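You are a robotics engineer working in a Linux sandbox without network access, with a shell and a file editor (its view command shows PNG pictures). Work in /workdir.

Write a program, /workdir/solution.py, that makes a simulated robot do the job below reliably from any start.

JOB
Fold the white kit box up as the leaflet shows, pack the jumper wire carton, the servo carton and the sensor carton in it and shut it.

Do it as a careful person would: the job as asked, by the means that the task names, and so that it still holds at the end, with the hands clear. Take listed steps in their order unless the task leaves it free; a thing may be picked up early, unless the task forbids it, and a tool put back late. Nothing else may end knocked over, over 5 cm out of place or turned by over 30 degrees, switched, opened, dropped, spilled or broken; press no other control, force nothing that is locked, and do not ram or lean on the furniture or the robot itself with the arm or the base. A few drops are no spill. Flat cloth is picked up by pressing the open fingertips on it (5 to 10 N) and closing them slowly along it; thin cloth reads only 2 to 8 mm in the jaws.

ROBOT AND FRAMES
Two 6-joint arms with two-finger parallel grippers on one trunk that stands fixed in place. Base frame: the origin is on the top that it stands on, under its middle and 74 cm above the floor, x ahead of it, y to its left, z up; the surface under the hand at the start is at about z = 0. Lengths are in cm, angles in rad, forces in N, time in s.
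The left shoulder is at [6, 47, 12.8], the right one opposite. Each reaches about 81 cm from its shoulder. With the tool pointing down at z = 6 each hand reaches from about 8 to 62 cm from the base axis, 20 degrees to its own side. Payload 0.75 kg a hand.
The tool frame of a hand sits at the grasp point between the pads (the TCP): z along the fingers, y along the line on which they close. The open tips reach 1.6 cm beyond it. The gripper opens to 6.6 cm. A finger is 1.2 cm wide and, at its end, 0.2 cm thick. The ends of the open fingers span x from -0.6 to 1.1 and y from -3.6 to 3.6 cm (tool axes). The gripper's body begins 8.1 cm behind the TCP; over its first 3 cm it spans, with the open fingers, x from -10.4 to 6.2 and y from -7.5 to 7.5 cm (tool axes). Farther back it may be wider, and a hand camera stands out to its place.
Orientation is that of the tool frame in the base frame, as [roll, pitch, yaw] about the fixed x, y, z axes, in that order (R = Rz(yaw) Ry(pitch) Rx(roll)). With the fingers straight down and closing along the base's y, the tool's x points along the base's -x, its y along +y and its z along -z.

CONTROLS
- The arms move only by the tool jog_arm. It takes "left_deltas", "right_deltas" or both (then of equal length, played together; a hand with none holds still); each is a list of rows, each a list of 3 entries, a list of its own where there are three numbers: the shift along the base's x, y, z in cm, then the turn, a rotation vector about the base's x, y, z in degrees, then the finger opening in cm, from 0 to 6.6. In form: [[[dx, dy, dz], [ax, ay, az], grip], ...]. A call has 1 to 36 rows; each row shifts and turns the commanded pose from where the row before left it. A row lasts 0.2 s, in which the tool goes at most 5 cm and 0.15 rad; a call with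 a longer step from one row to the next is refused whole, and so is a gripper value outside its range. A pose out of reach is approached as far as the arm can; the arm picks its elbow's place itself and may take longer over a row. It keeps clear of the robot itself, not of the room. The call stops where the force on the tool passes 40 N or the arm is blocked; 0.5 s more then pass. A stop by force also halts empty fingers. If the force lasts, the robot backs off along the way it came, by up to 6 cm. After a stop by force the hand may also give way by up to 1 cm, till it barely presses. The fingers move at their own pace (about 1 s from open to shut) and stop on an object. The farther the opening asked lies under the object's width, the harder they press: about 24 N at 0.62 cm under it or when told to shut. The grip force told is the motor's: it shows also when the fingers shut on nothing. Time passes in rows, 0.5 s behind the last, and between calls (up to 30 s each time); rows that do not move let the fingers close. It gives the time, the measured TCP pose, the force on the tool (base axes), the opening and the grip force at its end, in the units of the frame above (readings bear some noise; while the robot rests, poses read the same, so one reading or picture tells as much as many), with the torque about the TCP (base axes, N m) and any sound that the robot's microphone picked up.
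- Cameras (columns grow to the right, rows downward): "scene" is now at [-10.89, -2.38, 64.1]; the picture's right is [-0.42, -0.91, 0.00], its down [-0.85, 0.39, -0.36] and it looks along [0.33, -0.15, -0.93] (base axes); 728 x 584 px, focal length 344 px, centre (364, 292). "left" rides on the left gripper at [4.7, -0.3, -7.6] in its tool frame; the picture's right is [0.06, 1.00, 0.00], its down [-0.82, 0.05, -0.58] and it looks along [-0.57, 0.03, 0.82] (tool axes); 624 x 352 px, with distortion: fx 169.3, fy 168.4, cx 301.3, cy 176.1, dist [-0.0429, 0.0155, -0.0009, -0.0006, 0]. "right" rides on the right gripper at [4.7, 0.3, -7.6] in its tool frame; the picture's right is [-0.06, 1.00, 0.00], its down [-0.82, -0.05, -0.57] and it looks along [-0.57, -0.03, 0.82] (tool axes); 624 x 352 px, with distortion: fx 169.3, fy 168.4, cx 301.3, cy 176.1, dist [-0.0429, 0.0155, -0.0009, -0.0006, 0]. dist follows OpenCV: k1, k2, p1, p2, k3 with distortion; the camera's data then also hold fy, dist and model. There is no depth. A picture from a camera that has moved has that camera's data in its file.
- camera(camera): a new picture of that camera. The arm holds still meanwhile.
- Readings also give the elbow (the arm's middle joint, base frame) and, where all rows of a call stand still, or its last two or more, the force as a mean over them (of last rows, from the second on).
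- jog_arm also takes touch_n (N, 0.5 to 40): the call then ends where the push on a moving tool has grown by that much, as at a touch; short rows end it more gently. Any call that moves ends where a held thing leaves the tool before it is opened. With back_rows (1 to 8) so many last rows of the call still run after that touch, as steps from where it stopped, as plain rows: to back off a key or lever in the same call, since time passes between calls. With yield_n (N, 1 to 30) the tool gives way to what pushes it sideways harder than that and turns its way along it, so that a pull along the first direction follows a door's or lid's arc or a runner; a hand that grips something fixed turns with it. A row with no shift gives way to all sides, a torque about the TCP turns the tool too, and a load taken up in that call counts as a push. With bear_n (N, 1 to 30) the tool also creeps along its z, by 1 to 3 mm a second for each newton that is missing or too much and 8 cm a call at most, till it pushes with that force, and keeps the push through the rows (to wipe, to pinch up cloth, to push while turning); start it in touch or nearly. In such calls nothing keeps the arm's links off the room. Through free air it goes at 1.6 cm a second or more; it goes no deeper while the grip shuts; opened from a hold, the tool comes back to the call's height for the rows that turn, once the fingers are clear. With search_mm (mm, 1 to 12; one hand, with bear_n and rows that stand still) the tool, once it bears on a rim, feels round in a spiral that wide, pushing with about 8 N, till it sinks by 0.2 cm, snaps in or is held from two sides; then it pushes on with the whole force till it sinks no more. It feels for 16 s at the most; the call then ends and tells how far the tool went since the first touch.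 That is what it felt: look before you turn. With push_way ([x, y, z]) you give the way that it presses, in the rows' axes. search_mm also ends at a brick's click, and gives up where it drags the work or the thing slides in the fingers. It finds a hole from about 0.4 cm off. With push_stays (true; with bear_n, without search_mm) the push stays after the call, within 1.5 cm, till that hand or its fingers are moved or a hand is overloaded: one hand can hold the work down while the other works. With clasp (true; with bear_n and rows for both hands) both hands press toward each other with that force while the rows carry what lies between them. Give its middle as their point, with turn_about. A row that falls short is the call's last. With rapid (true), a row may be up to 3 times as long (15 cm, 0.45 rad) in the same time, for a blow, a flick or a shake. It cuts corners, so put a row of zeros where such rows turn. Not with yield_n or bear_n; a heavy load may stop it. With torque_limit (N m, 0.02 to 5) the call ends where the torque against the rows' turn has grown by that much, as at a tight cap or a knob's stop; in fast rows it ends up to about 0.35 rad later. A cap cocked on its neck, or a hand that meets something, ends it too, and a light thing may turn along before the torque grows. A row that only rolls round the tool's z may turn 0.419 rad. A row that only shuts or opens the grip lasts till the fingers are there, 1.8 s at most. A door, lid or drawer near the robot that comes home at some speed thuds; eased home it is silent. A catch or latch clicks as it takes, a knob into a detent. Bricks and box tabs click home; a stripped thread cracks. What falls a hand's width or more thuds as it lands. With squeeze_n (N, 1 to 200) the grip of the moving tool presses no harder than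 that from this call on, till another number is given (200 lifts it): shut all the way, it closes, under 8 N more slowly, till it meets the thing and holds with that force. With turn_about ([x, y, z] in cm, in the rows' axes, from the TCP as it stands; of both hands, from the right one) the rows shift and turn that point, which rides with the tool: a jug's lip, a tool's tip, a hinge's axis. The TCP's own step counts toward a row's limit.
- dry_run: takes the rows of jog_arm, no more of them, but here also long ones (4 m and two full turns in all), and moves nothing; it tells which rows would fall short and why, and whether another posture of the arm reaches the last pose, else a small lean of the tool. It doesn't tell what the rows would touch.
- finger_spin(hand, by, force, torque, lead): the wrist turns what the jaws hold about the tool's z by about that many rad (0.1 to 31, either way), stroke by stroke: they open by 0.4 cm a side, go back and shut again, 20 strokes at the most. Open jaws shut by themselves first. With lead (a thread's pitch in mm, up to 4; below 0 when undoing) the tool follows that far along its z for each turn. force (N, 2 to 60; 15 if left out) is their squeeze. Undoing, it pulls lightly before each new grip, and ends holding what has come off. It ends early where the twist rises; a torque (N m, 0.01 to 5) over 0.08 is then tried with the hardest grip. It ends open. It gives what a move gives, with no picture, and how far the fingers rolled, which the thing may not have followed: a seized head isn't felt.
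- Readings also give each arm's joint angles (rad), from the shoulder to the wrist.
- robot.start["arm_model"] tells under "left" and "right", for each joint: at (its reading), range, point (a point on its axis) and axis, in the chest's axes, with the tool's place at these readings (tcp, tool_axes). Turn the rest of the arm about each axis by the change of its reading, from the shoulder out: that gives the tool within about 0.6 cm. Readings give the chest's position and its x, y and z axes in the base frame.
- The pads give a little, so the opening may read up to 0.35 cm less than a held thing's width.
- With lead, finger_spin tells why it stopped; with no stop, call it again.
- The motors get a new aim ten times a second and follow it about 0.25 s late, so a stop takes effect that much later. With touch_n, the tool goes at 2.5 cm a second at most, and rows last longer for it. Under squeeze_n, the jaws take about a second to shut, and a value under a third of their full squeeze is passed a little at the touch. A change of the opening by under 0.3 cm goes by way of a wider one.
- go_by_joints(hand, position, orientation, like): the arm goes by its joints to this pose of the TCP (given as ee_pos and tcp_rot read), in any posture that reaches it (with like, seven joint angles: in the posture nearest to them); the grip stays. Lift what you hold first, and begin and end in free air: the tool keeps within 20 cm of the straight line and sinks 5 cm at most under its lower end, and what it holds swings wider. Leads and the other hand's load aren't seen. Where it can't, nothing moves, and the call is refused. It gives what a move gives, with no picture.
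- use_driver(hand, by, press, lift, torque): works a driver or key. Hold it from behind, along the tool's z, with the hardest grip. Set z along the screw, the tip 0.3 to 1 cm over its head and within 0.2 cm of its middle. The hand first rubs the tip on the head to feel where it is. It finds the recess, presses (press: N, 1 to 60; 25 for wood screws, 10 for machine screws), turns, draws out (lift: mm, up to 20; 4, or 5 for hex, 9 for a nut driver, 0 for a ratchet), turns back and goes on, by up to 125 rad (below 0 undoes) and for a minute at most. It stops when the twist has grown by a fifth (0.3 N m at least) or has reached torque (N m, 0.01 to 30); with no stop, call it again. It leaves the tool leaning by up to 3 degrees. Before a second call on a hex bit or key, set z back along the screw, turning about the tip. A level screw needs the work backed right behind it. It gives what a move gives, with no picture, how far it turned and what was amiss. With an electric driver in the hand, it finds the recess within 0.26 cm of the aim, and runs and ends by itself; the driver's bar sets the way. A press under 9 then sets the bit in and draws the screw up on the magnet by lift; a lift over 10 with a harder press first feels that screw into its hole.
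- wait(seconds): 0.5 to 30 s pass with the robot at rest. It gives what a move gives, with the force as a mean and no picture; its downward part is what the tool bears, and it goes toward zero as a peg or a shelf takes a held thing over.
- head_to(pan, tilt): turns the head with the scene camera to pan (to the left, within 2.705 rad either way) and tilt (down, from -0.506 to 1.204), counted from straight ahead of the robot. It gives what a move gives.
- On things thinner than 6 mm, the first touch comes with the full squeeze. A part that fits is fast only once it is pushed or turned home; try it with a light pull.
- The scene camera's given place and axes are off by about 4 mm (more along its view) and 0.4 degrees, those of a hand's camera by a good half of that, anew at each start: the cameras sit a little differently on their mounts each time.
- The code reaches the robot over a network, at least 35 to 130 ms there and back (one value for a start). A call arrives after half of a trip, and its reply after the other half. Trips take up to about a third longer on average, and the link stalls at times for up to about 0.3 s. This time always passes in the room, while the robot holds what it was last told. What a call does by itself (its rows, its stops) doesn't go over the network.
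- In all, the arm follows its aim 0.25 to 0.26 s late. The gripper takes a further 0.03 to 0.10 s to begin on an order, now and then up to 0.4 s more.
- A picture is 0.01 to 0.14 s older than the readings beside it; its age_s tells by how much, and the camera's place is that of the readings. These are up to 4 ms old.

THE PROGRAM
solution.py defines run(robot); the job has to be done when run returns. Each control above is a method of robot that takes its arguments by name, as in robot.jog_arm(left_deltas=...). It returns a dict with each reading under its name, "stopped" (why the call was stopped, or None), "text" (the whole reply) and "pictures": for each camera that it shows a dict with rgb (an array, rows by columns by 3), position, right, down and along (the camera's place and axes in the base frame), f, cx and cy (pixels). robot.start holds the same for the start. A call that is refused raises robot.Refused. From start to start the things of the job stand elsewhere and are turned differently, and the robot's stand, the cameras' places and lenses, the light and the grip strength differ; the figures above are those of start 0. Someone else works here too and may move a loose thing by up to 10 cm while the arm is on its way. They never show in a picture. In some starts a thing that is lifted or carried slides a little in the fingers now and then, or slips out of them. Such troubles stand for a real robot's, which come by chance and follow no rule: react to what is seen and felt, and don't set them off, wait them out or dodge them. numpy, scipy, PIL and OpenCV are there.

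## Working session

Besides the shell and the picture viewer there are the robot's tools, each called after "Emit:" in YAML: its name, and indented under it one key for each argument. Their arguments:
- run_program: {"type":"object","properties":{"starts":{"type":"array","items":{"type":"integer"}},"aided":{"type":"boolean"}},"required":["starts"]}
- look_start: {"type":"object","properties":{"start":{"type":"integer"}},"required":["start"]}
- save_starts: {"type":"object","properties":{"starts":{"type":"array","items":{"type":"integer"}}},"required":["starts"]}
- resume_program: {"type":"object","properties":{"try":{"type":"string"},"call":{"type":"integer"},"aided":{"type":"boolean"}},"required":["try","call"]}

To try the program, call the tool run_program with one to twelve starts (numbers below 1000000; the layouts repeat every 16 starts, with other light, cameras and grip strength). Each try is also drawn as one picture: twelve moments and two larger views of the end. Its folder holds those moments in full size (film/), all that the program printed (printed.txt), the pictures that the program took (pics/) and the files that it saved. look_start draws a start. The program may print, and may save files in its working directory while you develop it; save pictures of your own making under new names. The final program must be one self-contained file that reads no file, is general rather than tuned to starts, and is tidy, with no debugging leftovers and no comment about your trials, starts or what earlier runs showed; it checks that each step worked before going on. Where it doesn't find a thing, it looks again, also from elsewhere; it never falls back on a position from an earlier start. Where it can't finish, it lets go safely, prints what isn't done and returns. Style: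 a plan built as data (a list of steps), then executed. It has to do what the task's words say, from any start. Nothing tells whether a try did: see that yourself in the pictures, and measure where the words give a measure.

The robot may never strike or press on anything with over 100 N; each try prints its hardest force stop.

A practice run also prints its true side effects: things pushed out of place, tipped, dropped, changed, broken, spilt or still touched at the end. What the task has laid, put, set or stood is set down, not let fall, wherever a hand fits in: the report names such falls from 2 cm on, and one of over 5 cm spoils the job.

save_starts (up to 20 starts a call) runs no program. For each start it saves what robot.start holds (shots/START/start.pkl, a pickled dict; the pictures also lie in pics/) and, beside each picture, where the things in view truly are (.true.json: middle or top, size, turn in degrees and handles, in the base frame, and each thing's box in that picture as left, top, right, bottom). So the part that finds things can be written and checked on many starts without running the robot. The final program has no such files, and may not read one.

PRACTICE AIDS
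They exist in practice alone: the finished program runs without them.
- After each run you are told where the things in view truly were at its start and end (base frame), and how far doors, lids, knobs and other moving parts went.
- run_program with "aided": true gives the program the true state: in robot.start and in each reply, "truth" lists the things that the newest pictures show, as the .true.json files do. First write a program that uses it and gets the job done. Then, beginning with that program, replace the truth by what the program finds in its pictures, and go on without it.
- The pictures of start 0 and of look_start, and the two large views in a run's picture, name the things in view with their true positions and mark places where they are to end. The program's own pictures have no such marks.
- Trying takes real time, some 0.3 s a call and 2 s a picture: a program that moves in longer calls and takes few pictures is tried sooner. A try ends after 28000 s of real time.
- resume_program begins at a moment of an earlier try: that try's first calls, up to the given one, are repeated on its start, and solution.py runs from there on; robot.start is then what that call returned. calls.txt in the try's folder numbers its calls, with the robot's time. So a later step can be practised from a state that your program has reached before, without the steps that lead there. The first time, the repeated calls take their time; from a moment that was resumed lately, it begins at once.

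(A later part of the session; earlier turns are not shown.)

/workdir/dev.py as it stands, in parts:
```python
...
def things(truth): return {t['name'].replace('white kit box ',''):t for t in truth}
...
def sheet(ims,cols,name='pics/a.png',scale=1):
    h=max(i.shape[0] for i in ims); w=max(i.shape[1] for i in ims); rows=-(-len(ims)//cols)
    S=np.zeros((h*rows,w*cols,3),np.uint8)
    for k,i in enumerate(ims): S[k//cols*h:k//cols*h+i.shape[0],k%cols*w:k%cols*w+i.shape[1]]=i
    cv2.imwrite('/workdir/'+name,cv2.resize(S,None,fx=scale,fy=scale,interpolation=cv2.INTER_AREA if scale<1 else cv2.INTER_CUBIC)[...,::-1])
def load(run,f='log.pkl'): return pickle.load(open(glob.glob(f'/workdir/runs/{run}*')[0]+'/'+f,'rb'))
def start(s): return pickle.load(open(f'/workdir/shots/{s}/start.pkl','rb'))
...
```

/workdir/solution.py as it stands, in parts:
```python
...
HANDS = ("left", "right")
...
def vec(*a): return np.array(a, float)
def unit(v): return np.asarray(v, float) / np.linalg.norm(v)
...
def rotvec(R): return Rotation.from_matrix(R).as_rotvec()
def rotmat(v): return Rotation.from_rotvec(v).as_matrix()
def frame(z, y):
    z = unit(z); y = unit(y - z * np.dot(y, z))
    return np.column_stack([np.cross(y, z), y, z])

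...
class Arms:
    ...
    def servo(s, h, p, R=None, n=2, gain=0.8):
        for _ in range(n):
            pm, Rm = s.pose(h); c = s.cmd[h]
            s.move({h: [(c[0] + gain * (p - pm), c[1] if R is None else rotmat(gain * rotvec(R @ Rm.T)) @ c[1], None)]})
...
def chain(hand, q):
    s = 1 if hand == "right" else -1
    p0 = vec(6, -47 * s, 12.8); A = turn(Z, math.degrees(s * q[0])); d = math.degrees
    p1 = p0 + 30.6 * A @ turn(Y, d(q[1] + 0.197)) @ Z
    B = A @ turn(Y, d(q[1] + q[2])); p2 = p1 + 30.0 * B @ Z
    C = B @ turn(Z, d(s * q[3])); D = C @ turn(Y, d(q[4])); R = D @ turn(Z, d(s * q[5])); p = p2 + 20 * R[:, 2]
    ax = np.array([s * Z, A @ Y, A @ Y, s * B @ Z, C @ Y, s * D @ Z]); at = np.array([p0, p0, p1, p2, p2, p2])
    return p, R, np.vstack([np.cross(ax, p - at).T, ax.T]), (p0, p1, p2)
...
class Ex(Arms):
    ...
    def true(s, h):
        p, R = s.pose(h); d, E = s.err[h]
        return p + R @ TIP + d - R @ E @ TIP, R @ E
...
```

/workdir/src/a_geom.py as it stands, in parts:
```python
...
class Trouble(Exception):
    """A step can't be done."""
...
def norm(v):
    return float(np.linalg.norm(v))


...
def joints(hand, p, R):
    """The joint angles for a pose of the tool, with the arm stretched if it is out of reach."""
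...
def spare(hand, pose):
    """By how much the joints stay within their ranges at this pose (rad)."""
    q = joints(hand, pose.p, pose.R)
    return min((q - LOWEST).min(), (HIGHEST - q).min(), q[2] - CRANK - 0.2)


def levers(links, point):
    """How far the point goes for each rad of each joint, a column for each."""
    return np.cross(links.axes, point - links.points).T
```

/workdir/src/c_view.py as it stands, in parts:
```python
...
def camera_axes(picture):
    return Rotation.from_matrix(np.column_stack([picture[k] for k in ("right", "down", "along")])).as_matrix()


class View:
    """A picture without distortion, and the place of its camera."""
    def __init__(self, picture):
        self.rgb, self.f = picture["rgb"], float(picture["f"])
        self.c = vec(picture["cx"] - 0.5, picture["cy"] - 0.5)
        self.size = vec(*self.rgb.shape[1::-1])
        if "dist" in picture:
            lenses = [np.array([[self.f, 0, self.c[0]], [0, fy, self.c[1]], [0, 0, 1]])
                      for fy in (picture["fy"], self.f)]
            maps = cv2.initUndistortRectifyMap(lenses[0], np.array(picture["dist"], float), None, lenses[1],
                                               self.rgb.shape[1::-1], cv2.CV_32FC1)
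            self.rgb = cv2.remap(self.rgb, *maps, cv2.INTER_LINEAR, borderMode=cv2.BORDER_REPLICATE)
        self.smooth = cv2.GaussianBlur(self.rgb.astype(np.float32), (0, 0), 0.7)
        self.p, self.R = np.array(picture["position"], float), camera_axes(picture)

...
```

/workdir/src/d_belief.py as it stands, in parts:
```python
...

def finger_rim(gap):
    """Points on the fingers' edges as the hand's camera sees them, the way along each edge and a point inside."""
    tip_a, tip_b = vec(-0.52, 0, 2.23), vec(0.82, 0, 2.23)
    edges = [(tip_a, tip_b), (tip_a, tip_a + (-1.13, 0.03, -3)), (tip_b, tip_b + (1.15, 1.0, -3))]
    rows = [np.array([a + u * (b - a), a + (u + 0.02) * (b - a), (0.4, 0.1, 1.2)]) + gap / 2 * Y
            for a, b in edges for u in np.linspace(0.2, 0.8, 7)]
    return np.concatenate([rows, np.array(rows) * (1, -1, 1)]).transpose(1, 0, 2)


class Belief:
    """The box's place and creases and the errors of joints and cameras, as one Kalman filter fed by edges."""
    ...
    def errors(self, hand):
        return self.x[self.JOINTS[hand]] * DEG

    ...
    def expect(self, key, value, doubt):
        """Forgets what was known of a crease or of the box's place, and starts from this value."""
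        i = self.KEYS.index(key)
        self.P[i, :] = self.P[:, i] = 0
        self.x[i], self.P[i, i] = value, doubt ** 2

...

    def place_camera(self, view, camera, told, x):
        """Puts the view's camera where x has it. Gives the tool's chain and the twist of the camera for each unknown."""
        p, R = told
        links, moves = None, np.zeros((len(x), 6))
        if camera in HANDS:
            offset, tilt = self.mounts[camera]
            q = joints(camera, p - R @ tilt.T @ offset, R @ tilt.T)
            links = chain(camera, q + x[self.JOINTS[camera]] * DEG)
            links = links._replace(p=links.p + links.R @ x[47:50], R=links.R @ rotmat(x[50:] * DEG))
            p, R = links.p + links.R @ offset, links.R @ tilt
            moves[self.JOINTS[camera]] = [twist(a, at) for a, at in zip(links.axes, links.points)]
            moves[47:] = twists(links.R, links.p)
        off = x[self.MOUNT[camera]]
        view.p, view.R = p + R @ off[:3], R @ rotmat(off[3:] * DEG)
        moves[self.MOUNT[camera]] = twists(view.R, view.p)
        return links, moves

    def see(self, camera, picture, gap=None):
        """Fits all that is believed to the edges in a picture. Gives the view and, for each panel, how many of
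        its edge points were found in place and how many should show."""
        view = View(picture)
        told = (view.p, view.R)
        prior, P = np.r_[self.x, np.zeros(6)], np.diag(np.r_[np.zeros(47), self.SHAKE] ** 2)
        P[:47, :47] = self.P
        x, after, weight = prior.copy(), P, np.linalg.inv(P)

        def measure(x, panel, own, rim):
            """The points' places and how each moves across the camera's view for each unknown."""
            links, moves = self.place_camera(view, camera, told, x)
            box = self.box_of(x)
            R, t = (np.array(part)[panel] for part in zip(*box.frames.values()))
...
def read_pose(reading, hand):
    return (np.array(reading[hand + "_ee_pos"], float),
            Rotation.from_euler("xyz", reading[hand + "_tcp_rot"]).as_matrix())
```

```bash
cd /workdir && cat > src/e_rig.py <<'E'

# ---------------------------------------------------------------- moving the arms

TIP = vec(0.25, 0, 1.65)  # the middle between the fingertips, in the tool's axes
OPEN = 6.6
STIFFNESS = vec(43, 265, 227, 10.4, 37.1, 10.4) * 100  # N cm for each rad


def tip_of(pose):
    return pose.p + pose.R @ TIP


def between(a, b, share):
    """The pose so far along the way on which the fingertips go straight."""
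    R = rotmat(share * rotvec(b.R @ a.R.T)) @ a.R
    return Pose(tip_of(a) + share * (tip_of(b) - tip_of(a)) - R @ TIP, R, b.grip)


def trace(start, poses, step):
    """The path through the poses as one pose for each row."""
    out = []
    for a, b in zip([start] + poses, poses):
        angle = norm(rotvec(b.R @ a.R.T))
        n = max(1, math.ceil(max(norm(tip_of(b) - tip_of(a)) / step, angle / min(0.11, 0.1 * step)) - 0.01))
        out += [between(a, b, (k + 1) / n) for k in range(n)]
    return out


class Arm:
    """One arm's command and readings. Its soft joints trail and sag; that is learned and given in advance."""

    def __init__(self, hand, reading):
        self.hand = hand
        self.read(reading)
        self.aim = Pose(*read_pose(reading, hand), min(OPEN, max(0.0, self.gap)))
        self.way, self.goal, self.push = np.zeros(6), self.q, np.zeros(3)
        # For each joint the trail and the sag for each 40 cm of lever, then the error of the command as kept here.
        self.servo = np.r_[vec(0.2, 1.2, 0.6, 0.25, 0.3, 0.23, 0, -1.3, 0, -0.7, -0.3, 0) * DEG, np.zeros(6)]
        self.P = np.diag(np.r_[vec(0.05, 0.25, 0.15, 0.06, 0.07, 0.06, 0, 0.4, 0.2, 0.3, 0.3, 0) * DEG, np.zeros(6)] ** 2)
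        self.lost(0.6, 0.5)

    def read(self, reading):
        self.q = joints(self.hand, *read_pose(reading, self.hand))
        self.gap = float(reading[self.hand + "_finger_gap"])
        self.force = np.array(reading[self.hand + "_ft_force"], float)

    def lost(self, cm, degrees):
        """Notes that the command is known only so well."""
        self.servo[12:], self.P[12:], self.P[:, 12:] = 0, 0, 0
        self.P[12:, 12:] = np.diag(([cm] * 3 + [degrees * DEG] * 3)) ** 2

    def command(self, q, way, push):
        """The pose to ask for, so that joints which turn this way come to rest at q and the tips push so."""
        links = chain(self.hand, q)
        torque = push @ levers(links, tip_of(links))
        lead = self.servo[:6] * way - self.servo[6:12] * levers(links, links.p)[2] / 40 + torque / STIFFNESS
        return chain(self.hand, q + lead)

    def plan(self, path, errors, push):
        """The commands for a path of true poses, a row each; an empty path lets the joints rest."""
        if not path:
            if self.push.any() or not self.way.any():
                return [self.aim]
            self.way = np.zeros(6)
            return [Pose(*self.command(self.q, self.way, self.push)[:2], self.aim.grip)]
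        self.begun, at, out = self.q, self.q, []
        for k, pose in enumerate(path):
            q = joints(self.hand, pose.p, pose.R) - errors
            self.way = np.clip(self.way + (q - at) / (0.07 * DEG), -1, 1)
            force = push + (self.push - push) * max(0, 1 - (k + 1) / min(3, len(path)))
            out.append(Pose(*self.command(q, self.way, force)[:2], pose.grip))
            before, at = at, q
        self.goal, self.push = at, push
        return out

    def row(self, pose):
        """The row toward this command, cut to what one row may do."""
        shift, spin = pose.p - self.aim.p, rotvec(pose.R @ self.aim.R.T)
        share = min(1, 4.9 / max(norm(shift), 1e-9), 0.148 / max(norm(spin), 1e-9))
        self.aim = Pose(self.aim.p + share * shift, rotmat(share * spin) @ self.aim.R, pose.grip)
        return [(share * shift).tolist(), (share * spin / DEG).tolist(), float(pose.grip)]

    def learn(self):
        """Corrects trail, sag and command by where a free move came to rest."""
        links = chain(self.hand, self.q)
        lever = levers(links, links.p)
        H = np.c_[np.diag(-self.way), np.diag(lever[2] / 40), np.linalg.inv(np.vstack([lever, links.axes.T]))]
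        miss = self.q - joints(self.hand, self.aim.p, self.aim.R) - H @ self.servo
        sure = (np.abs(self.way) > 0.99) & ((self.q - self.begun) * self.way > 0.3 * DEG)
        noise = np.where(sure, 0.12 * DEG, 0.12 * DEG + 2 * self.servo[:6]) ** 2
        spread = H @ self.P @ H.T + np.diag(noise)
        if miss @ np.linalg.solve(spread, miss) < 40:
            gain = self.P @ H.T @ np.linalg.inv(spread)
            self.servo += gain @ miss
            self.P -= gain @ H @ self.P
            self.aim = Pose(self.aim.p + self.servo[12:15], rotmat(self.servo[15:]) @ self.aim.R, self.aim.grip)
            self.servo[12:] = 0


class Rig:
    """The robot, moved in true poses and seen through what is believed."""

    def __init__(self, robot):
        self.robot = robot
        self.arms = {hand: Arm(hand, robot.start) for hand in HANDS}
        self.belief = Belief(robot.start)
        self.reply = robot.start

    @property
    def box(self):
        return self.belief.box

    def call(self, control, **arguments):
        reply = getattr(self.robot, control)(**arguments)
        if "left_ee_pos" in reply:
            self.reply = reply
            for arm in self.arms.values():
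                arm.read(reply)
        return reply

    def pose(self, hand):
        arm = self.arms[hand]
        return Pose(*chain(hand, arm.q + self.belief.errors(hand))[:2], arm.aim.grip)

    def move(self, paths, step=3.0, push=None, free=True, **options):
        """Takes each hand through its poses, so many cm a row, with the tips pushing as told for that hand.
        Gives whether the move ran to its end."""
        plans = {}
        for hand, arm in self.arms.items():
            path = trace(self.pose(hand), list(paths.get(hand, [])), step)
            if path and min(spare(hand, pose) for pose in path) < -0.03:
                raise Trouble(f"the {hand} hand can't reach where it has to go")
            plans[hand] = arm.plan(path, self.belief.errors(hand), (push or {}).get(hand, np.zeros(3)))
        count = max(map(len, plans.values()))
        for first in range(0, count, 34):
            rows, aims = {hand: [] for hand in HANDS}, {hand: [self.arms[hand].aim] for hand in HANDS}
            for k in range(first, first + 36):
                wanted = {hand: plan[min(k, first + 33, len(plan) - 1)] for hand, plan in plans.items()}
                if k >= min(count, first + 34) and all(norm(wanted[h].p - self.arms[h].aim.p) < 1e-3 for h in HANDS):
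                    break
                for hand, arm in self.arms.items():
                    rows[hand].append(arm.row(wanted[hand]))
                    aims[hand].append(arm.aim)
            moving = {hand + "_deltas": rows[hand] for hand in HANDS if hand in paths or np.any(rows[hand][0][0])}
            if self.call("jog_arm", **moving, **options)["stopped"]:
                for hand in paths:
                    self.recover(hand)
                return False
        for hand in paths:
            if free and not self.arms[hand].push.any():
                self.arms[hand].learn()
        return True

    def recover(self, hand):
        """After a stop the command lies where the hand is."""
        arm = self.arms[hand]
        arm.aim = Pose(*read_pose(self.reply, hand), arm.aim.grip)
        arm.way, arm.push = np.zeros(6), np.zeros(3)
        arm.lost(0.6, 1.0)

    def look(self, camera):
        picture = self.call("camera", camera=camera)["pictures"][camera]
        return self.belief.see(camera, picture, self.arms.get(camera))

E
python3 - <<'E'
import re
s=open('/workdir/src/d_belief.py').read()
s=s.replace('''    def place_camera(self, view, camera, told, x):
        """Puts the view's camera where x has it. Gives the tool's chain and the twist of the camera for each unknown."""
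        p, R = told
        links, moves = None, np.zeros((len(x), 6))
        if camera in HANDS:
            offset, tilt = self.mounts[camera]
            q = joints(camera, p - R @ tilt.T @ offset, R @ tilt.T)
            links = chain(camera, q + x[self.JOINTS[camera]] * DEG)
''','''    def place_camera(self, view, camera, arm, x):
        """Puts the view's camera where x has it. Gives the tool's chain and the twist of the camera for each unknown."""
        p, R = view.told
        links, moves = None, np.zeros((len(x), 6))
        if arm:
            offset, tilt = self.mounts[camera]
            links = chain(camera, arm.q + x[self.JOINTS[camera]] * DEG)
''').replace('gap=None):','arm=None):').replace('        told = (view.p, view.R)\n','').replace('camera, told, x)','camera, arm, x)').replace('finger_rim(gap)\n                tips','finger_rim(arm.gap)\n                tips')
open('/workdir/src/d_belief.py','w').write(s)
s=open('/workdir/src/c_view.py').read()
s=s.replace('self.p, self.R = np.array(picture["position"], float), camera_axes(picture)','self.p, self.R = self.told = np.array(picture["position"], float), camera_axes(picture)')
open('/workdir/src/c_view.py','w').write(s)
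E
cat > src/x_dev.py <<'E'

# ================= DEV ONLY
import pickle, copy, os, traceback
np.set_printoptions(precision=2, suppress=True, linewidth=200)
_out = open("out.txt", "w")
_print = print
def print(*a): _print(*a, file=_out, flush=True)
TN={'front wall':'front','wall top':'top','inner wall':'inner','back wall':'back','lid flap':'flap','right lid wing':'right wing','left lid wing':'left wing'}
SHORT={'front':'F','top':'T','inner':'I','back':'B','lid':'L','flap':'P','right side':'S+','left side':'S-','right front ear':'fe+','left front ear':'fe-','right back ear':'be+','left back ear':'be-','right wing':'W+','left wing':'W-'}
_Rig = Rig
class Rig(_Rig):
    feed = False
    def __init__(s, robot):
        s.robot = robot; s.log = []; s.hist = []; s.true = {}; s.things = {}; s.tilt = 0
        t = robot.start["time_s"]
        if t > 1:
            H = pickle.load(open("/workdir/state.pkl", "rb")); k = min(range(len(H)), key=lambda i: abs(H[i][0] - t) - 1e-6 * i)
            s.hist = H[:k + 1]; print("resumed", H[k][0], t); s.restore(H[k][1]); s.reply = robot.start; s.resumed = True
        else:
            super().__init__(robot); s.resumed = False
        s.note(robot.start)
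    def dump(s):
        d = {k: v for k, v in s.__dict__.items() if k not in ("robot", "log", "hist", "reply", "arms", "belief")}
        d["arms"] = {h: {**a.__dict__, "aim": tuple(a.aim)} for h, a in s.arms.items()}; d["belief"] = s.belief.__dict__
        def plain(v):
            if isinstance(v, tuple) and hasattr(v, "_fields"): return ("NT", type(v).__name__, [plain(x) for x in v])
            if isinstance(v, dict): return {k: plain(x) for k, x in v.items()}
            if isinstance(v, list): return [plain(x) for x in v]
            return v
        return copy.deepcopy(plain(d))
    def restore(s, d):
        def rich(v):
            if isinstance(v, tuple) and len(v) == 3 and isinstance(v[0], str) and v[0] == "NT": return globals()[v[1]](*[rich(x) for x in v[2]])
            if isinstance(v, dict): return {k: rich(x) for k, x in v.items()}
            if isinstance(v, list): return [rich(x) for x in v]
            return v
        d = rich(copy.deepcopy(d)); s.arms = {}
        for h, a in d.pop("arms").items():
            s.arms[h] = Arm.__new__(Arm); s.arms[h].__dict__.update(a); s.arms[h].aim = Pose(*a["aim"])
        s.belief = Belief.__new__(Belief); s.belief.__dict__.update(d.pop("belief")); s.__dict__.update(d)
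    def mark(s): s.hist.append((s.reply["time_s"], s.dump()))
    def note(s, r):
        for t in r.get("truth", []):
            k = t["name"].replace("white kit box ", ""); k = TN.get(k, k)
            if k == "white kit box": s.true.update(x=t["centre"][0], y=t["centre"][1], yaw=t["yaw"]); s.tilt = t["tilt"]; s.bz = t["centre"][2]
            elif k in FOLDS: s.true[k] = t["now"]
            else: s.things[k] = t
    def sync(s):
        """take the truth as a measurement"""
        B = s.belief
        for k, v in s.true.items():
            i = B.KEYS.index(k); e = v - B.x[i]
            if k == "yaw":
                e = (e + 180) % 360 - 180
                if abs(e) > 0.7: B.expect(k, B.x[i] + e, 0.4)
            elif k in "xy":
                last = getattr(s, "last" + k, None)
                if last is None: B.expect(k, v, 0.05)
                elif v != last: B.x[i] += v - last; B.P[i, i] += 0.04 ** 2
                setattr(s, "last" + k, v)
            else: B.expect(k, v, 0.3)
    def call(s, control, **a):
        r = super().call(control, **a); s.note(r); s.calls = getattr(s, "calls", 0) + 1
        if s.feed: s.sync()
        extra = [l for l in r.get("text", "").split("\n") if not l.startswith(("time_s", "left_", "right_", "chest", "head", "left joints", "right joints", "stops so far"))]
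        if extra and control != "camera": print("   !", r.get("time_s"), [e[:150] for e in extra])
        if control == "camera":
            cam = a["camera"]
            s.log.append(dict(cam=cam, pic=r["pictures"][cam], r={k: v for k, v in s.reply.items() if k not in ("pictures", "truth", "text")}, true=dict(s.true), things=dict(s.things), x=s.belief.x.copy(), P=s.belief.P.copy(), mounts=s.belief.mounts, tag=getattr(s, "tag", "")))
        return r
    def move(s, *a, **k):
        ok = super().move(*a, **k); s.mark(); return ok
    def look(s, cam):
        S = super().look(cam); s.log[-1].update(x1=s.belief.x.copy(), uv=S.uv, good=S.good); s.mark(); return S
    def show(s, tag, *hs, local=TIP):
        txt = ""; b = s.box; T = s.true
        for h in hs:
            P = s.pose(h); txt += f" |{h[0]} {b.own(P.p + P.R @ local).round(2)} F={(s.arms[h].force @ b.R).round().astype(int)} g={s.arms[h].gap:.1f}"
        print(f"#{getattr(s,'calls',0)} {s.reply['time_s']:.0f}s {tag} ({T.get('x')},{T.get('y')},{T.get('yaw')},t{s.tilt})", " ".join(f"{SHORT[k]}={v:.0f}" for k, v in T.items() if k in FOLDS and abs(v) > 0.9), txt)
    def save(s):
        pickle.dump(s.log, open("log.pkl", "wb")); pickle.dump(s.hist, open("state.pkl", "wb"))
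    def at(s, pt, R, local=TIP, g=OPEN):
        b = s.box; Rw = b.R @ R
        return Pose(b.at(pt) - Rw @ local, Rw, g)
    def go(s, h, *path, **k): return s.move({h: list(path)}, **k)
def tool(yaw, lx=0, ly=0):
    """camera side points to yaw; body leans toward +x by lx, +y by ly"""
    z = -unit(vec(math.tan(lx * DEG), math.tan(ly * DEG), 1))
    return frame(z, np.cross(-Z, vec(math.cos(yaw * DEG), math.sin(yaw * DEG), 0)))
def run(robot):
    A = Rig(robot)
    try: experiment(A)
    except Exception: print(traceback.format_exc()[-900:])
    A.save()
E
cat > mk <<'E'
#!/bin/bash
cd /workdir; cat src/[a-w]_*.py src/x_dev.py exp/$1.py > solution.py; python3 -m py_compile solution.py
E
cat > last <<'E'
#!/bin/bash
n=$(ls /workdir/runs | tail -1 | cut -c1-3)
for d in /workdir/runs/${n}_*; do echo "== $d"; cp $d/state.pkl /workdir/state.pkl 2>/dev/null; cut -c1-230 $d/out.txt; done
E
mkdir -p exp; cat > exp/e1.py <<'E'
def experiment(A):
    A.feed = True; A.call("head_to", pan=0, tilt=1.2); A.look("scene")
    flip = abs(A.box.yaw) > 90; rng = np.random.default_rng(0)
    park = lambda h: Pose(vec(26, -36 * SIDE[h], 22), tool(180), OPEN)
    A.move({h: [park(h)] for h in HANDS}); A.look("scene"); print("servo", A.arms["left"].servo[:12] / DEG)
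    for h in HANDS:
        c = A.box.centre + (0, -SIDE[h] * 2, 0)
        for g in (6.6, 4.5, 2, 0.8):
            A.go(h, Pose(c + 4.5 * Z, tool(180, 0, -10 * SIDE[h]), g)); A.call("wait", seconds=0.8); A.look(h)
        for k in range(9):
            P = Pose(c + vec(*rng.uniform(-5, 5, 2), rng.uniform(4, 8)), tool(180 + rng.uniform(-40, 40), rng.uniform(-15, 15), -SIDE[h] * rng.uniform(0, 25)), 6.6) if k % 3 == 0 else P._replace(p=P.p + rng.normal(0, 0.6, 3))
            A.go(h, P, step=3 if k % 3 == 0 else 1); Q = A.pose(h); print(h, k, tip_of(Q) - tip_of(P), rotvec(Q.R @ P.R.T) / DEG)
            if k % 3 == 0: A.look(h)
        a = A.arms[h]; print("servo", a.servo[:12] / DEG)
        P = Pose(c + 9 * Z, tool(180, 0, -10 * SIDE[h]), 6.6)
        t = A.reply["time_s"]; A.call("go_by_joints", hand=h, position=P.p.tolist(), orientation=Rotation.from_matrix(P.R).as_euler("xyz").tolist())
        print("gbj", A.reply["time_s"] - t, read_pose(A.reply, h)[0] - P.p)
        a.aim = P; a.way = np.zeros(6)
        for k in range(3):
            P = P._replace(p=P.p + rng.normal(0, 1, 3)); A.go(h, P, free=False); print(h, "after", tip_of(A.pose(h)) - tip_of(P))
        A.go(h, park(h))
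E
./mk e1
```

```text
(no output)
```

Emit:
run_program:
  starts: [6,12,13]
  aided: true

```text
start 6: the program ran to its end; ended at 66 s after 62 calls; force stops 0; side effects: none; picture: runs/010_start6/film.png
truly, at the start (base frame, cm): white kit box middle [25.4, 4.9, 0.2], turned -19.0 degrees; jumper wire carton middle [-0.2, -17.0, 0.9], turned -109.0 degrees; white kit box inside top [25.5, 5.1, 0.3], turned -19.0 degrees; servo carton middle [24.9, -26.6, 1.0], turned 128.0 degrees; sensor carton middle [34.3, -16.8, 1.0], turned 23.0 degrees; white kit box right side middle [36.4, 1.0, 0.2], turned to -0.0 degrees (shut 90.0, open 0.0); white kit box right back ear middle [40.1, 11.6, 0.2], turned to 0.0 degrees (shut 90.0, open 0.0); box leaflet middle [55.9, 6.4, 13.3], turned -91.0 degrees; white kit box right front ear middle [32.7, -9.6, 0.2], turned to -0.0 degrees (shut 90.0, open 0.0); white kit box back wall middle [29.1, 15.5, 0.2], turned to -0.0 degrees (shut 90.0, open 0.0); white kit box front wall middle [21.7, -5.7, 0.2], turned to 0.0 degrees (shut 90.0, open 0.0); white kit box wall top middle [20.7, -8.4, 0.2], turned to 0.0 degrees (shut 90.0, open 0.0); white kit box inner wall middle [19.8, -11.1, 0.2], turned to 0.0 degrees (shut 90.0, open 0.0); white kit box right lid wing middle [42.9, 22.4, 0.2], turned to 0.0 degrees (shut 90.0, open 0.0); white kit box left side middle [14.3, 8.8, 0.2], turned to 0.0 degrees (shut 90.0, open 0.0); white kit box lid middle [32.7, 25.6, 0.2], turned to 0.0 degrees (shut 90.0, open 0.0)
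truly, at the end (base frame, cm): white kit box middle [25.4, 4.9, 0.2], turned -19.0 degrees; jumper wire carton middle [-0.2, -17.0, 0.9], turned -109.0 degrees; white kit box inside top [25.5, 5.1, 0.3], turned -19.0 degrees; servo carton middle [24.9, -26.6, 1.0], turned 128.0 degrees; sensor carton middle [34.3, -16.8, 1.0], turned 23.0 degrees; white kit box left lid wing middle [22.7, 29.5, 0.2], turned to 0.0 degrees (shut 90.0, open 0.0); white kit box lid flap middle [36.1, 35.3, 0.2], turned to -0.0 degrees (shut 90.0, open 0.0); white kit box lid middle [32.7, 25.6, 0.2], turned to 0.0 degrees (shut 90.0, open 0.0); label printer power button middle [48.1, -40.2, 8.3], slid to -0.0 (shut 0.0, open 0.2); white kit box left back ear middle [18.1, 19.4, 0.2], turned to 0.0 degrees (shut 90.0, open 0.0); white kit box back wall middle [29.1, 15.5, 0.2], turned to -0.0 degrees (shut 90.0, open 0.0); white kit box right lid wing middle [42.9, 22.4, 0.2], turned to 0.0 degrees (shut 90.0, open 0.0); white kit box inner wall middle [19.8, -11.1, 0.2], turned to 0.0 degrees (shut 90.0, open 0.0); label printer middle [56.9, -37.0, 6.5], turned -92.0 degrees; white kit box right front ear middle [32.7, -9.6, 0.2], turned to -0.0 degrees (shut 90.0, open 0.0); white kit box wall top middle [20.7, -8.4, 0.2], turned to 0.0 degrees (shut 90.0, open 0.0)
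truly, parts that move: white kit box right side turns from 90 (shut) to 0 (open) degrees: -0 at the start, -0 to -0 on the way, -0 at the end; white kit box right back ear turns from 90 (shut) to 0 (open) degrees: 0 at the start, 0 to 0 on the way, 0 at the end; white kit box right front ear turns from 90 (shut) to 0 (open) degrees: -0 at the start, -0 to -0 on the way, -0 at the end; white kit box back wall turns from 90 (shut) to 0 (open) degrees: -0 at the start, -0 to -0 on the way, -0 at the end; white kit box front wall turns from 90 (shut) to 0 (open) degrees: 0 at the start, 0 to 0 on the way, 0 at the end; white kit box wall top turns from 90 (shut) to 0 (open) degrees: 0 at the start, 0 to 0 on the way, 0 at the end; white kit box inner wall turns from 90 (shut) to 0 (open) degrees: 0 at the start, 0 to 0 on the way, 0 at the end; white kit box right lid wing turns from 90 (shut) to 0 (open) degrees: 0 at the start, 0 to 0 on the way, 0 at the end

start 12: the program ran to its end; ended at 21 s after 20 calls; force stops 0; side effects: none; picture: runs/010_start12/film.png
truly, at the start (base frame, cm): white kit box middle [23.5, -13.5, 0.2], turned 177.0 degrees; jumper wire carton middle [20.2, 21.8, 0.9], turned 170.0 degrees; white kit box inside top [23.5, -13.6, 0.3], turned 177.0 degrees; servo carton middle [29.6, 11.6, 1.0], turned 106.0 degrees; sensor carton middle [-0.1, 14.7, 1.0], turned 62.0 degrees; white kit box front wall middle [24.1, -2.3, 0.2], turned to -0.0 degrees (shut 90.0, open 0.0); white kit box left side middle [35.2, -14.0, 0.2], turned to 0.0 degrees (shut 90.0, open 0.0); white kit box left front ear middle [35.8, -2.8, 0.2], turned to -0.0 degrees (shut 90.0, open 0.0); white kit box wall top middle [24.2, 0.6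, 0.2], turned to -0.0 degrees (shut 90.0, open 0.0); white kit box inner wall middle [24.3, 3.5, 0.2], turned to -0.0 degrees (shut 90.0, open 0.0); white kit box right side middle [11.8, -12.9, 0.2], turned to 0.0 degrees (shut 90.0, open 0.0); white kit box right front ear middle [12.4, -1.7, 0.2], turned to -0.0 degrees (shut 90.0, open 0.0); white kit box back wall middle [23.0, -24.7, 0.2], turned to -0.0 degrees (shut 90.0, open 0.0); white kit box left back ear middle [34.7, -25.2, 0.2], turned to 0.0 degrees (shut 90.0, open 0.0); white kit box right back ear middle [11.3, -24.1, 0.2], turned to 0.0 degrees (shut 90.0, open 0.0); white kit box lid middle [22.5, -35.4, 0.2], turned to 0.0 degrees (shut 90.0, open 0.0)
truly, at the end (base frame, cm): white kit box middle [23.5, -13.5, 0.2], turned 177.0 degrees; jumper wire carton middle [20.2, 21.8, 0.9], turned 170.0 degrees; white kit box inside top [23.5, -13.6, 0.3], turned 177.0 degrees; servo carton middle [29.6, 11.6, 1.0], turned 106.0 degrees; sensor carton middle [-0.1, 14.7, 1.0], turned 62.0 degrees; white kit box left side middle [35.2, -14.0, 0.2], turned to 0.0 degrees (shut 90.0, open 0.0); white kit box front wall middle [24.1, -2.3, 0.2], turned to -0.0 degrees (shut 90.0, open 0.0); white kit box back wall middle [23.0, -24.7, 0.2], turned to -0.0 degrees (shut 90.0, open 0.0); white kit box right side middle [11.8, -12.9, 0.2], turned to 0.0 degrees (shut 90.0, open 0.0); white kit box wall top middle [24.2, 0.6, 0.2], turned to -0.0 degrees (shut 90.0, open 0.0); white kit box left front ear middle [35.8, -2.8, 0.2], turned to -0.0 degrees (shut 90.0, open 0.0); white kit box left back ear middle [34.7, -25.2, 0.2], turned to 0.0 degrees (shut 90.0, open 0.0); white kit box inner wall middle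 [24.3, 3.5, 0.2], turned to -0.0 degrees (shut 90.0, open 0.0); white kit box right front ear middle [12.4, -1.7, 0.2], turned to -0.0 degrees (shut 90.0, open 0.0); white kit box right back ear middle [11.3, -24.1, 0.2], turned to 0.0 degrees (shut 90.0, open 0.0); white kit box lid middle [22.5, -35.4, 0.2], turned to 0.0 degrees (shut 90.0, open 0.0)
truly, parts that move: white kit box front wall turns from 90 (shut) to 0 (open) degrees: -0 at the start, -0 to -0 on the way, -0 at the end; white kit box left side turns from 90 (shut) to 0 (open) degrees: 0 at the start, 0 to 0 on the way, 0 at the end; white kit box left front ear turns from 90 (shut) to 0 (open) degrees: -0 at the start, -0 to -0 on the way, -0 at the end; white kit box wall top turns from 90 (shut) to 0 (open) degrees: -0 at the start, -0 to -0 on the way, -0 at the end; white kit box inner wall turns from 90 (shut) to 0 (open) degrees: -0 at the start, -0 to -0 on the way, -0 at the end; white kit box right side turns from 90 (shut) to 0 (open) degrees: 0 at the start, 0 to 0 on the way, 0 at the end; white kit box right front ear turns from 90 (shut) to 0 (open) degrees: -0 at the start, -0 to -0 on the way, -0 at the end; white kit box back wall turns from 90 (shut) to 0 (open) degrees: -0 at the start, -0 to -0 on the way, -0 at the end

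start 13: the program ran to its end; ended at 60 s after 55 calls; force stops 0; side effects: none; picture: runs/010_start13/film.png
truly, at the start (base frame, cm): white kit box middle [18.2, 14.4, 0.2], turned -1.0 degrees; jumper wire carton middle [11.3, -16.4, 0.9], turned -61.0 degrees; white kit box inside top [18.2, 14.6, 0.3], turned -1.0 degrees; servo carton middle [1.3, -18.0, 1.0], turned -139.0 degrees; sensor carton middle [31.7, -15.8, 1.0], turned 161.0 degrees; box leaflet middle [48.7, 17.8, 13.3], turned -70.0 degrees; white kit box right side middle [29.9, 14.3, 0.2], turned to 0.0 degrees (shut 90.0, open 0.0); white kit box right front ear middle [29.8, 3.0, 0.2], turned to -0.0 degrees (shut 90.0, open 0.0); white kit box inner wall middle [18.0, -2.5, 0.2], turned to -0.0 degrees (shut 90.0, open 0.0); white kit box right back ear middle [30.1, 25.5, 0.2], turned to 0.0 degrees (shut 90.0, open 0.0); white kit box front wall middle [18.1, 3.2, 0.2], turned to -0.0 degrees (shut 90.0, open 0.0); white kit box wall top middle [18.0, 0.3, 0.2], turned to -0.0 degrees (shut 90.0, open 0.0); white kit box back wall middle [18.4, 25.7, 0.2], turned to -0.0 degrees (shut 90.0, open 0.0); label printer power button middle [48.1, -40.2, 8.3], slid to -0.0 (shut 0.0, open 0.2); white kit box right lid wing middle [29.2, 36.6, 0.2], turned to 0.0 degrees (shut 90.0, open 0.0); white kit box left side middle [6.5, 14.6, 0.2], turned to 0.0 degrees (shut 90.0, open 0.0)
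truly, at the end (base frame, cm): white kit box middle [18.2, 14.4, 0.2], turned -1.0 degrees; jumper wire carton middle [11.3, -16.4, 0.9], turned -61.0 degrees; white kit box inside top [18.2, 14.6, 0.3], turned -1.0 degrees; servo carton middle [1.3, -18.0, 1.0], turned -139.0 degrees; sensor carton middle [31.7, -15.8, 1.0], turned 161.0 degrees; white kit box left side middle [6.5, 14.6, 0.2], turned to 0.0 degrees (shut 90.0, open 0.0); white kit box front wall middle [18.1, 3.2, 0.2], turned to -0.0 degrees (shut 90.0, open 0.0); white kit box back wall middle [18.4, 25.7, 0.2], turned to -0.0 degrees (shut 90.0, open 0.0); white kit box left front ear middle [6.4, 3.3, 0.2], turned to -0.0 degrees (shut 90.0, open 0.0); white kit box wall top middle [18.0, 0.3, 0.2], turned to -0.0 degrees (shut 90.0, open 0.0); white kit box left back ear middle [6.7, 25.8, 0.2], turned to 0.0 degrees (shut 90.0, open 0.0); white kit box right side middle [29.9, 14.3, 0.2], turned to 0.0 degrees (shut 90.0, open 0.0); white kit box inner wall middle [18.0, -2.5, 0.2], turned to -0.0 degrees (shut 90.0, open 0.0); white kit box right front ear middle [29.8, 3.0, 0.2], turned to -0.0 degrees (shut 90.0, open 0.0); white kit box right back ear middle [30.1, 25.5, 0.2], turned to 0.0 degrees (shut 90.0, open 0.0); white kit box right lid wing middle [29.2, 36.6, 0.2], turned to 0.0 degrees (shut 90.0, open 0.0)
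truly, parts that move: white kit box right side turns from 90 (shut) to 0 (open) degrees: 0 at the start, 0 to 0 on the way, 0 at the end; white kit box right front ear turns from 90 (shut) to 0 (open) degrees: -0 at the start, -0 to -0 on the way, -0 at the end; white kit box inner wall turns from 90 (shut) to 0 (open) degrees: -0 at the start, -0 to -0 on the way, -0 at the end; white kit box right back ear turns from 90 (shut) to 0 (open) degrees: 0 at the start, 0 to 0 on the way, 0 at the end; white kit box front wall turns from 90 (shut) to 0 (open) degrees: -0 at the start, -0 to -0 on the way, -0 at the end; white kit box wall top turns from 90 (shut) to 0 (open) degrees: -0 at the start, -0 to -0 on the way, -0 at the end; white kit box back wall turns from 90 (shut) to 0 (open) degrees: -0 at the start, -0 to -0 on the way, -0 at the end; label printer power button slides from 0 (shut) to 2 (open) mm: -0 at the start, -0 to -0 on the way, -0 at the end
```

```bash
cd /workdir && ./last
```

```text
== /workdir/runs/010_start12
servo [ 0.2   1.01  0.66  0.25  0.29  0.23  0.   -1.03  0.08 -0.7  -0.3   0.  ]
left 0 [ 0.   -0.03  0.45] [-0.44 -0.12  0.46]
left 1 [ 0.07  0.07 -0.08] [-0.01  0.43  0.15]
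left 2 [ 0.21  0.24 -0.21] [ 0.24  0.09 -0.03]
Traceback (most recent call last):
  File "solution.py", line 724, in run
    try: experiment(A)
         ~~~~~~~~~~^^^
  File "solution.py", line 738, in experiment
    A.go(h, P, step=3 if k % 3 == 0 else 1); Q = A.pose(h); print(h, k, tip_of(Q) - tip_of(P), rotvec(Q.R @ P.R.T) / DEG)
    ~~~~^^^^^^^^^^^^^^^^^^^^^^^^^^^^^^^^^^^
  File "solution.py", line 717, in go
    def go(s, h, *path, **k): return s.move({h: list(path)}, **k)
                                     ~~~~~~^^^^^^^^^^^^^^^^^^^^^^
  File "solution.py", line 704, in move
    ok = super().move(*a, **k); s.mark(); return ok
  File "solution.py", line 600, in move
    raise Trouble(f"the {hand} hand can't reach where it has to go")
<run_path>.Trouble: the left hand can't reach where it has to go

== /workdir/runs/010_start13
servo [ 0.2   1.02  0.65  0.24  0.31  0.23  0.   -1.05  0.07 -0.7  -0.3   0.  ]
left 0 [ 0.03 -0.2   0.08] [-0.04  0.12  0.1 ]
left 1 [-0.04 -0.12  0.07] [-0.29  0.23  0.  ]
left 2 [-0.15 -0.02 -0.07] [0.29 0.48 0.03]
left 3 [-0.05 -0.07  0.13] [-0.22 -0.17 -0.5 ]
left 4 [-0.01  0.   -0.13] [ 0.29  0.21 -0.15]
left 5 [ 0.02 -0.03  0.06] [-0.3  -0.01  0.02]
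left 6 [-0.03 -0.05 -0.03] [ 0.31 -0.28 -0.3 ]
left 7 [ 0.03  0.01 -0.01] [ 0.1  -0.09  0.18]
left 8 [ 0.08 -0.05  0.03] [ 0.08 -0.1   0.05]
servo [ 0.19  0.86  0.55  0.16  0.31  0.09  0.   -0.98  0.06 -0.55 -0.37  0.  ]
gbj 1.2000000000000028 [ 0.01  0.11 -1.02]
left after [-0.1   0.27 -0.15]
left after [-0.03  0.23 -0.14]
left after [-0.02  0.19 -0.09]
right 0 [ 0.07 -0.05 -1.12] [-1.37 -0.18  0.32]
right 1 [ 0.06 -0.01 -1.02] [-0.99  0.01  0.14]
right 2 [-0.11 -0.09 -1.14] [-1.02  0.34  0.16]
right 3 [0.21 0.17 0.01] [ 0.32 -0.16 -0.17]
right 4 [ 0.23  0.09 -0.04] [ 0.21 -0.25  0.19]
right 5 [ 0.12  0.05 -0.01] [ 0.2  -0.18  0.15]
right 6 [ 0.29  0.22 -0.04] [ 0.15 -0.56 -0.19]
Traceback (most recent call last):
  File "solution.py", line 724, in run
    try: experiment(A)
         ~~~~~~~~~~^^^
  File "solution.py", line 738, in experiment
    A.go(h, P, step=3 if k % 3 == 0 else 1); Q = A.pose(h); print(h, k, tip_of(Q) - tip_of(P), rotvec(Q.R @ P.R.T) / DEG)
    ~~~~^^^^^^^^^^^^^^^^^^^^^^^^^^^^^^^^^^^
  File "solution.py", line 717, in go
    def go(s, h, *path, **k): return s.move({h: list(path)}, **k)
                                     ~~~~~~^^^^^^^^^^^^^^^^^^^^^^
  File "solution.py", line 704, in move
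    ok = super().move(*a, **k); s.mark(); return ok
  File "solution.py", line 600, in move
    raise Trouble(f"the {hand} hand can't reach where it has to go")
<run_path>.Trouble: the right hand can't reach where it has to go

== /workdir/runs/010_start6
servo [ 0.2   1.    0.66  0.25  0.31  0.23  0.   -1.02  0.08 -0.7  -0.3   0.  ]
left 0 [0.27 0.03 0.1 ] [0.02 0.11 0.36]
left 1 [ 0.06 -0.   -0.02] [-0.43  0.04  0.13]
left 2 [ 0.12  0.07 -0.11] [-0.24  0.31  0.02]
left 3 [-0.05  0.12 -0.11] [-0.05  0.04  0.08]
left 4 [-0.    0.25 -0.64] [1.01 0.66 0.04]
left 5 [ 0.22 -0.   -0.15] [ 0.22  0.04 -0.17]
left 6 [ 0.08  0.01 -0.49] [ 0.97 -0.19 -0.26]
left 7 [-0.06  0.01 -0.42] [0.92 0.07 0.35]
left 8 [-0.07  0.24 -0.62] [0.98 0.38 0.4 ]
servo [ 0.23  0.92  0.56  0.31  0.3   0.39  0.   -0.68  0.06 -0.73 -0.33  0.  ]
gbj 1.1999999999999993 [-0.19  0.49 -2.09]
left after [-0.16  0.14 -0.58]
left after [-0.19  0.28 -0.42]
left after [-0.12  0.15 -0.57]
right 0 [-0.09  0.01 -0.47] [-0.72 -0.17  0.03]
right 1 [-0.13  0.13 -0.38] [-0.1   0.34 -0.42]
right 2 [ 0.05  0.02 -0.16] [-0.18 -0.04  0.03]
right 3 [0.04 0.11 0.07] [ 0.2   0.07 -0.06]
right 4 [0.07 0.05 0.15] [0.09 0.07 0.02]
right 5 [0.05 0.06 0.09] [ 0.12 -0.05  0.13]
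right 6 [0.12 0.15 0.17] [ 0.44 -0.43  0.07]
right 7 [-0.13 -0.02  0.05] [0.12 0.2  0.14]
right 8 [ 0.04  0.02 -0.06] [-0.2  -0.11  0.04]
servo [ 0.17  1.08  0.4   0.16  0.24  0.11  0.   -1.25  0.27 -0.9  -0.22  0.  ]
gbj 1.1000000000000014 [-0.25 -0.22 -2.4 ]
right after [-0.15 -0.25 -0.07]
right after [-0.1  -0.15 -0.22]
right after [-0.14 -0.22 -0.07]
```

```bash
cd /workdir && cat > exp/e2.py <<'E'
def experiment(A):
    rng = np.random.default_rng(int(A.reply["left_ee_pos"][0] * 100)); rec = []
    def sync(h):
        p, R = read_pose(A.reply, h); A.call("go_by_joints", hand=h, position=p.tolist(), orientation=Rotation.from_matrix(R).as_euler("xyz").tolist()); A.arms[h].aim = Pose(p, R, OPEN)
    for h in HANDS: sync(h)
    A.move({h: [Pose(vec(24, -26 * SIDE[h], 22), tool(180 - 40 * -SIDE[h]), OPEN)] for h in HANDS}, free=False)
    for k in range(75):
        act = HANDS[k // 15 % 2]; G = {}
        for h in HANDS:
            s = -SIDE[h]; now = A.pose(h)
            while True:
                if k % 3 == 0:
                    y = rng.uniform(-10, 15) if h == act else rng.uniform(24, 32)
                    if k % 15 == 0 and h == act: y = 14
                    P = Pose(vec(rng.uniform(10, 28), s * y, rng.uniform(9, 18)), tool(s * rng.uniform(20, 200), rng.uniform(-25, 25), s * rng.uniform(-10, 45)), OPEN)
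                else: P = Pose(now.p + rng.normal(0, 1, 3), rotmat(rng.normal(0, 0.04, 3)) @ now.R, OPEN)
                if min(spare(h, Q) for Q in trace(now, [P], 3)) > (0.1 if k % 3 == 0 else 0): break
            G[h] = [P]
        if not A.move(G, step=3 if k % 3 == 0 else 0.7, free=False): print("stop", k); break
        for h in HANDS:
            a = A.arms[h]; rec.append(dict(h=h, k=k, cmd=joints(h, a.aim.p, a.aim.R), q=a.q, way=a.way, begun=a.begun, goal=a.goal, F=a.force))
    pickle.dump(rec, open("rec.pkl", "wb"))
E
./mk e2
cat > t.py <<'E'
from dev import *
from scipy.optimize import least_squares
# corners of the fingers in the pictures over the white floor
ims=[];data=[]
for s in (6,12,13):
    L=load(f'010_start{s}')
    for h in HANDS:
        E=[e for e in L if e['cam']==h][:4]
        for e in E:
            v=View(e['pic']); ims.append(cv2.resize(v.rgb[110:230,210:400],None,fx=1.6,fy=1.6,interpolation=cv2.INTER_CUBIC)); print(s,h,e['r'][h+'_finger_gap'],end='; ')
sheet(ims,4)
E
python3 t.py
```

```text
6 left 6.6; 6 left 4.49; 6 left 2.02; 6 left 0.81; 6 right 6.6; 6 right 4.49; 6 right 2.02; 6 right 0.8; 12 left 6.58; 12 left 4.52; 12 left 1.99; 12 left 0.83; 13 left 6.6; 13 left 4.46; 13 left 2.01; 13 left 0.8; 13 right 6.58; 13 right 4.51; 13 right 1.97; 13 right 0.78; 
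```

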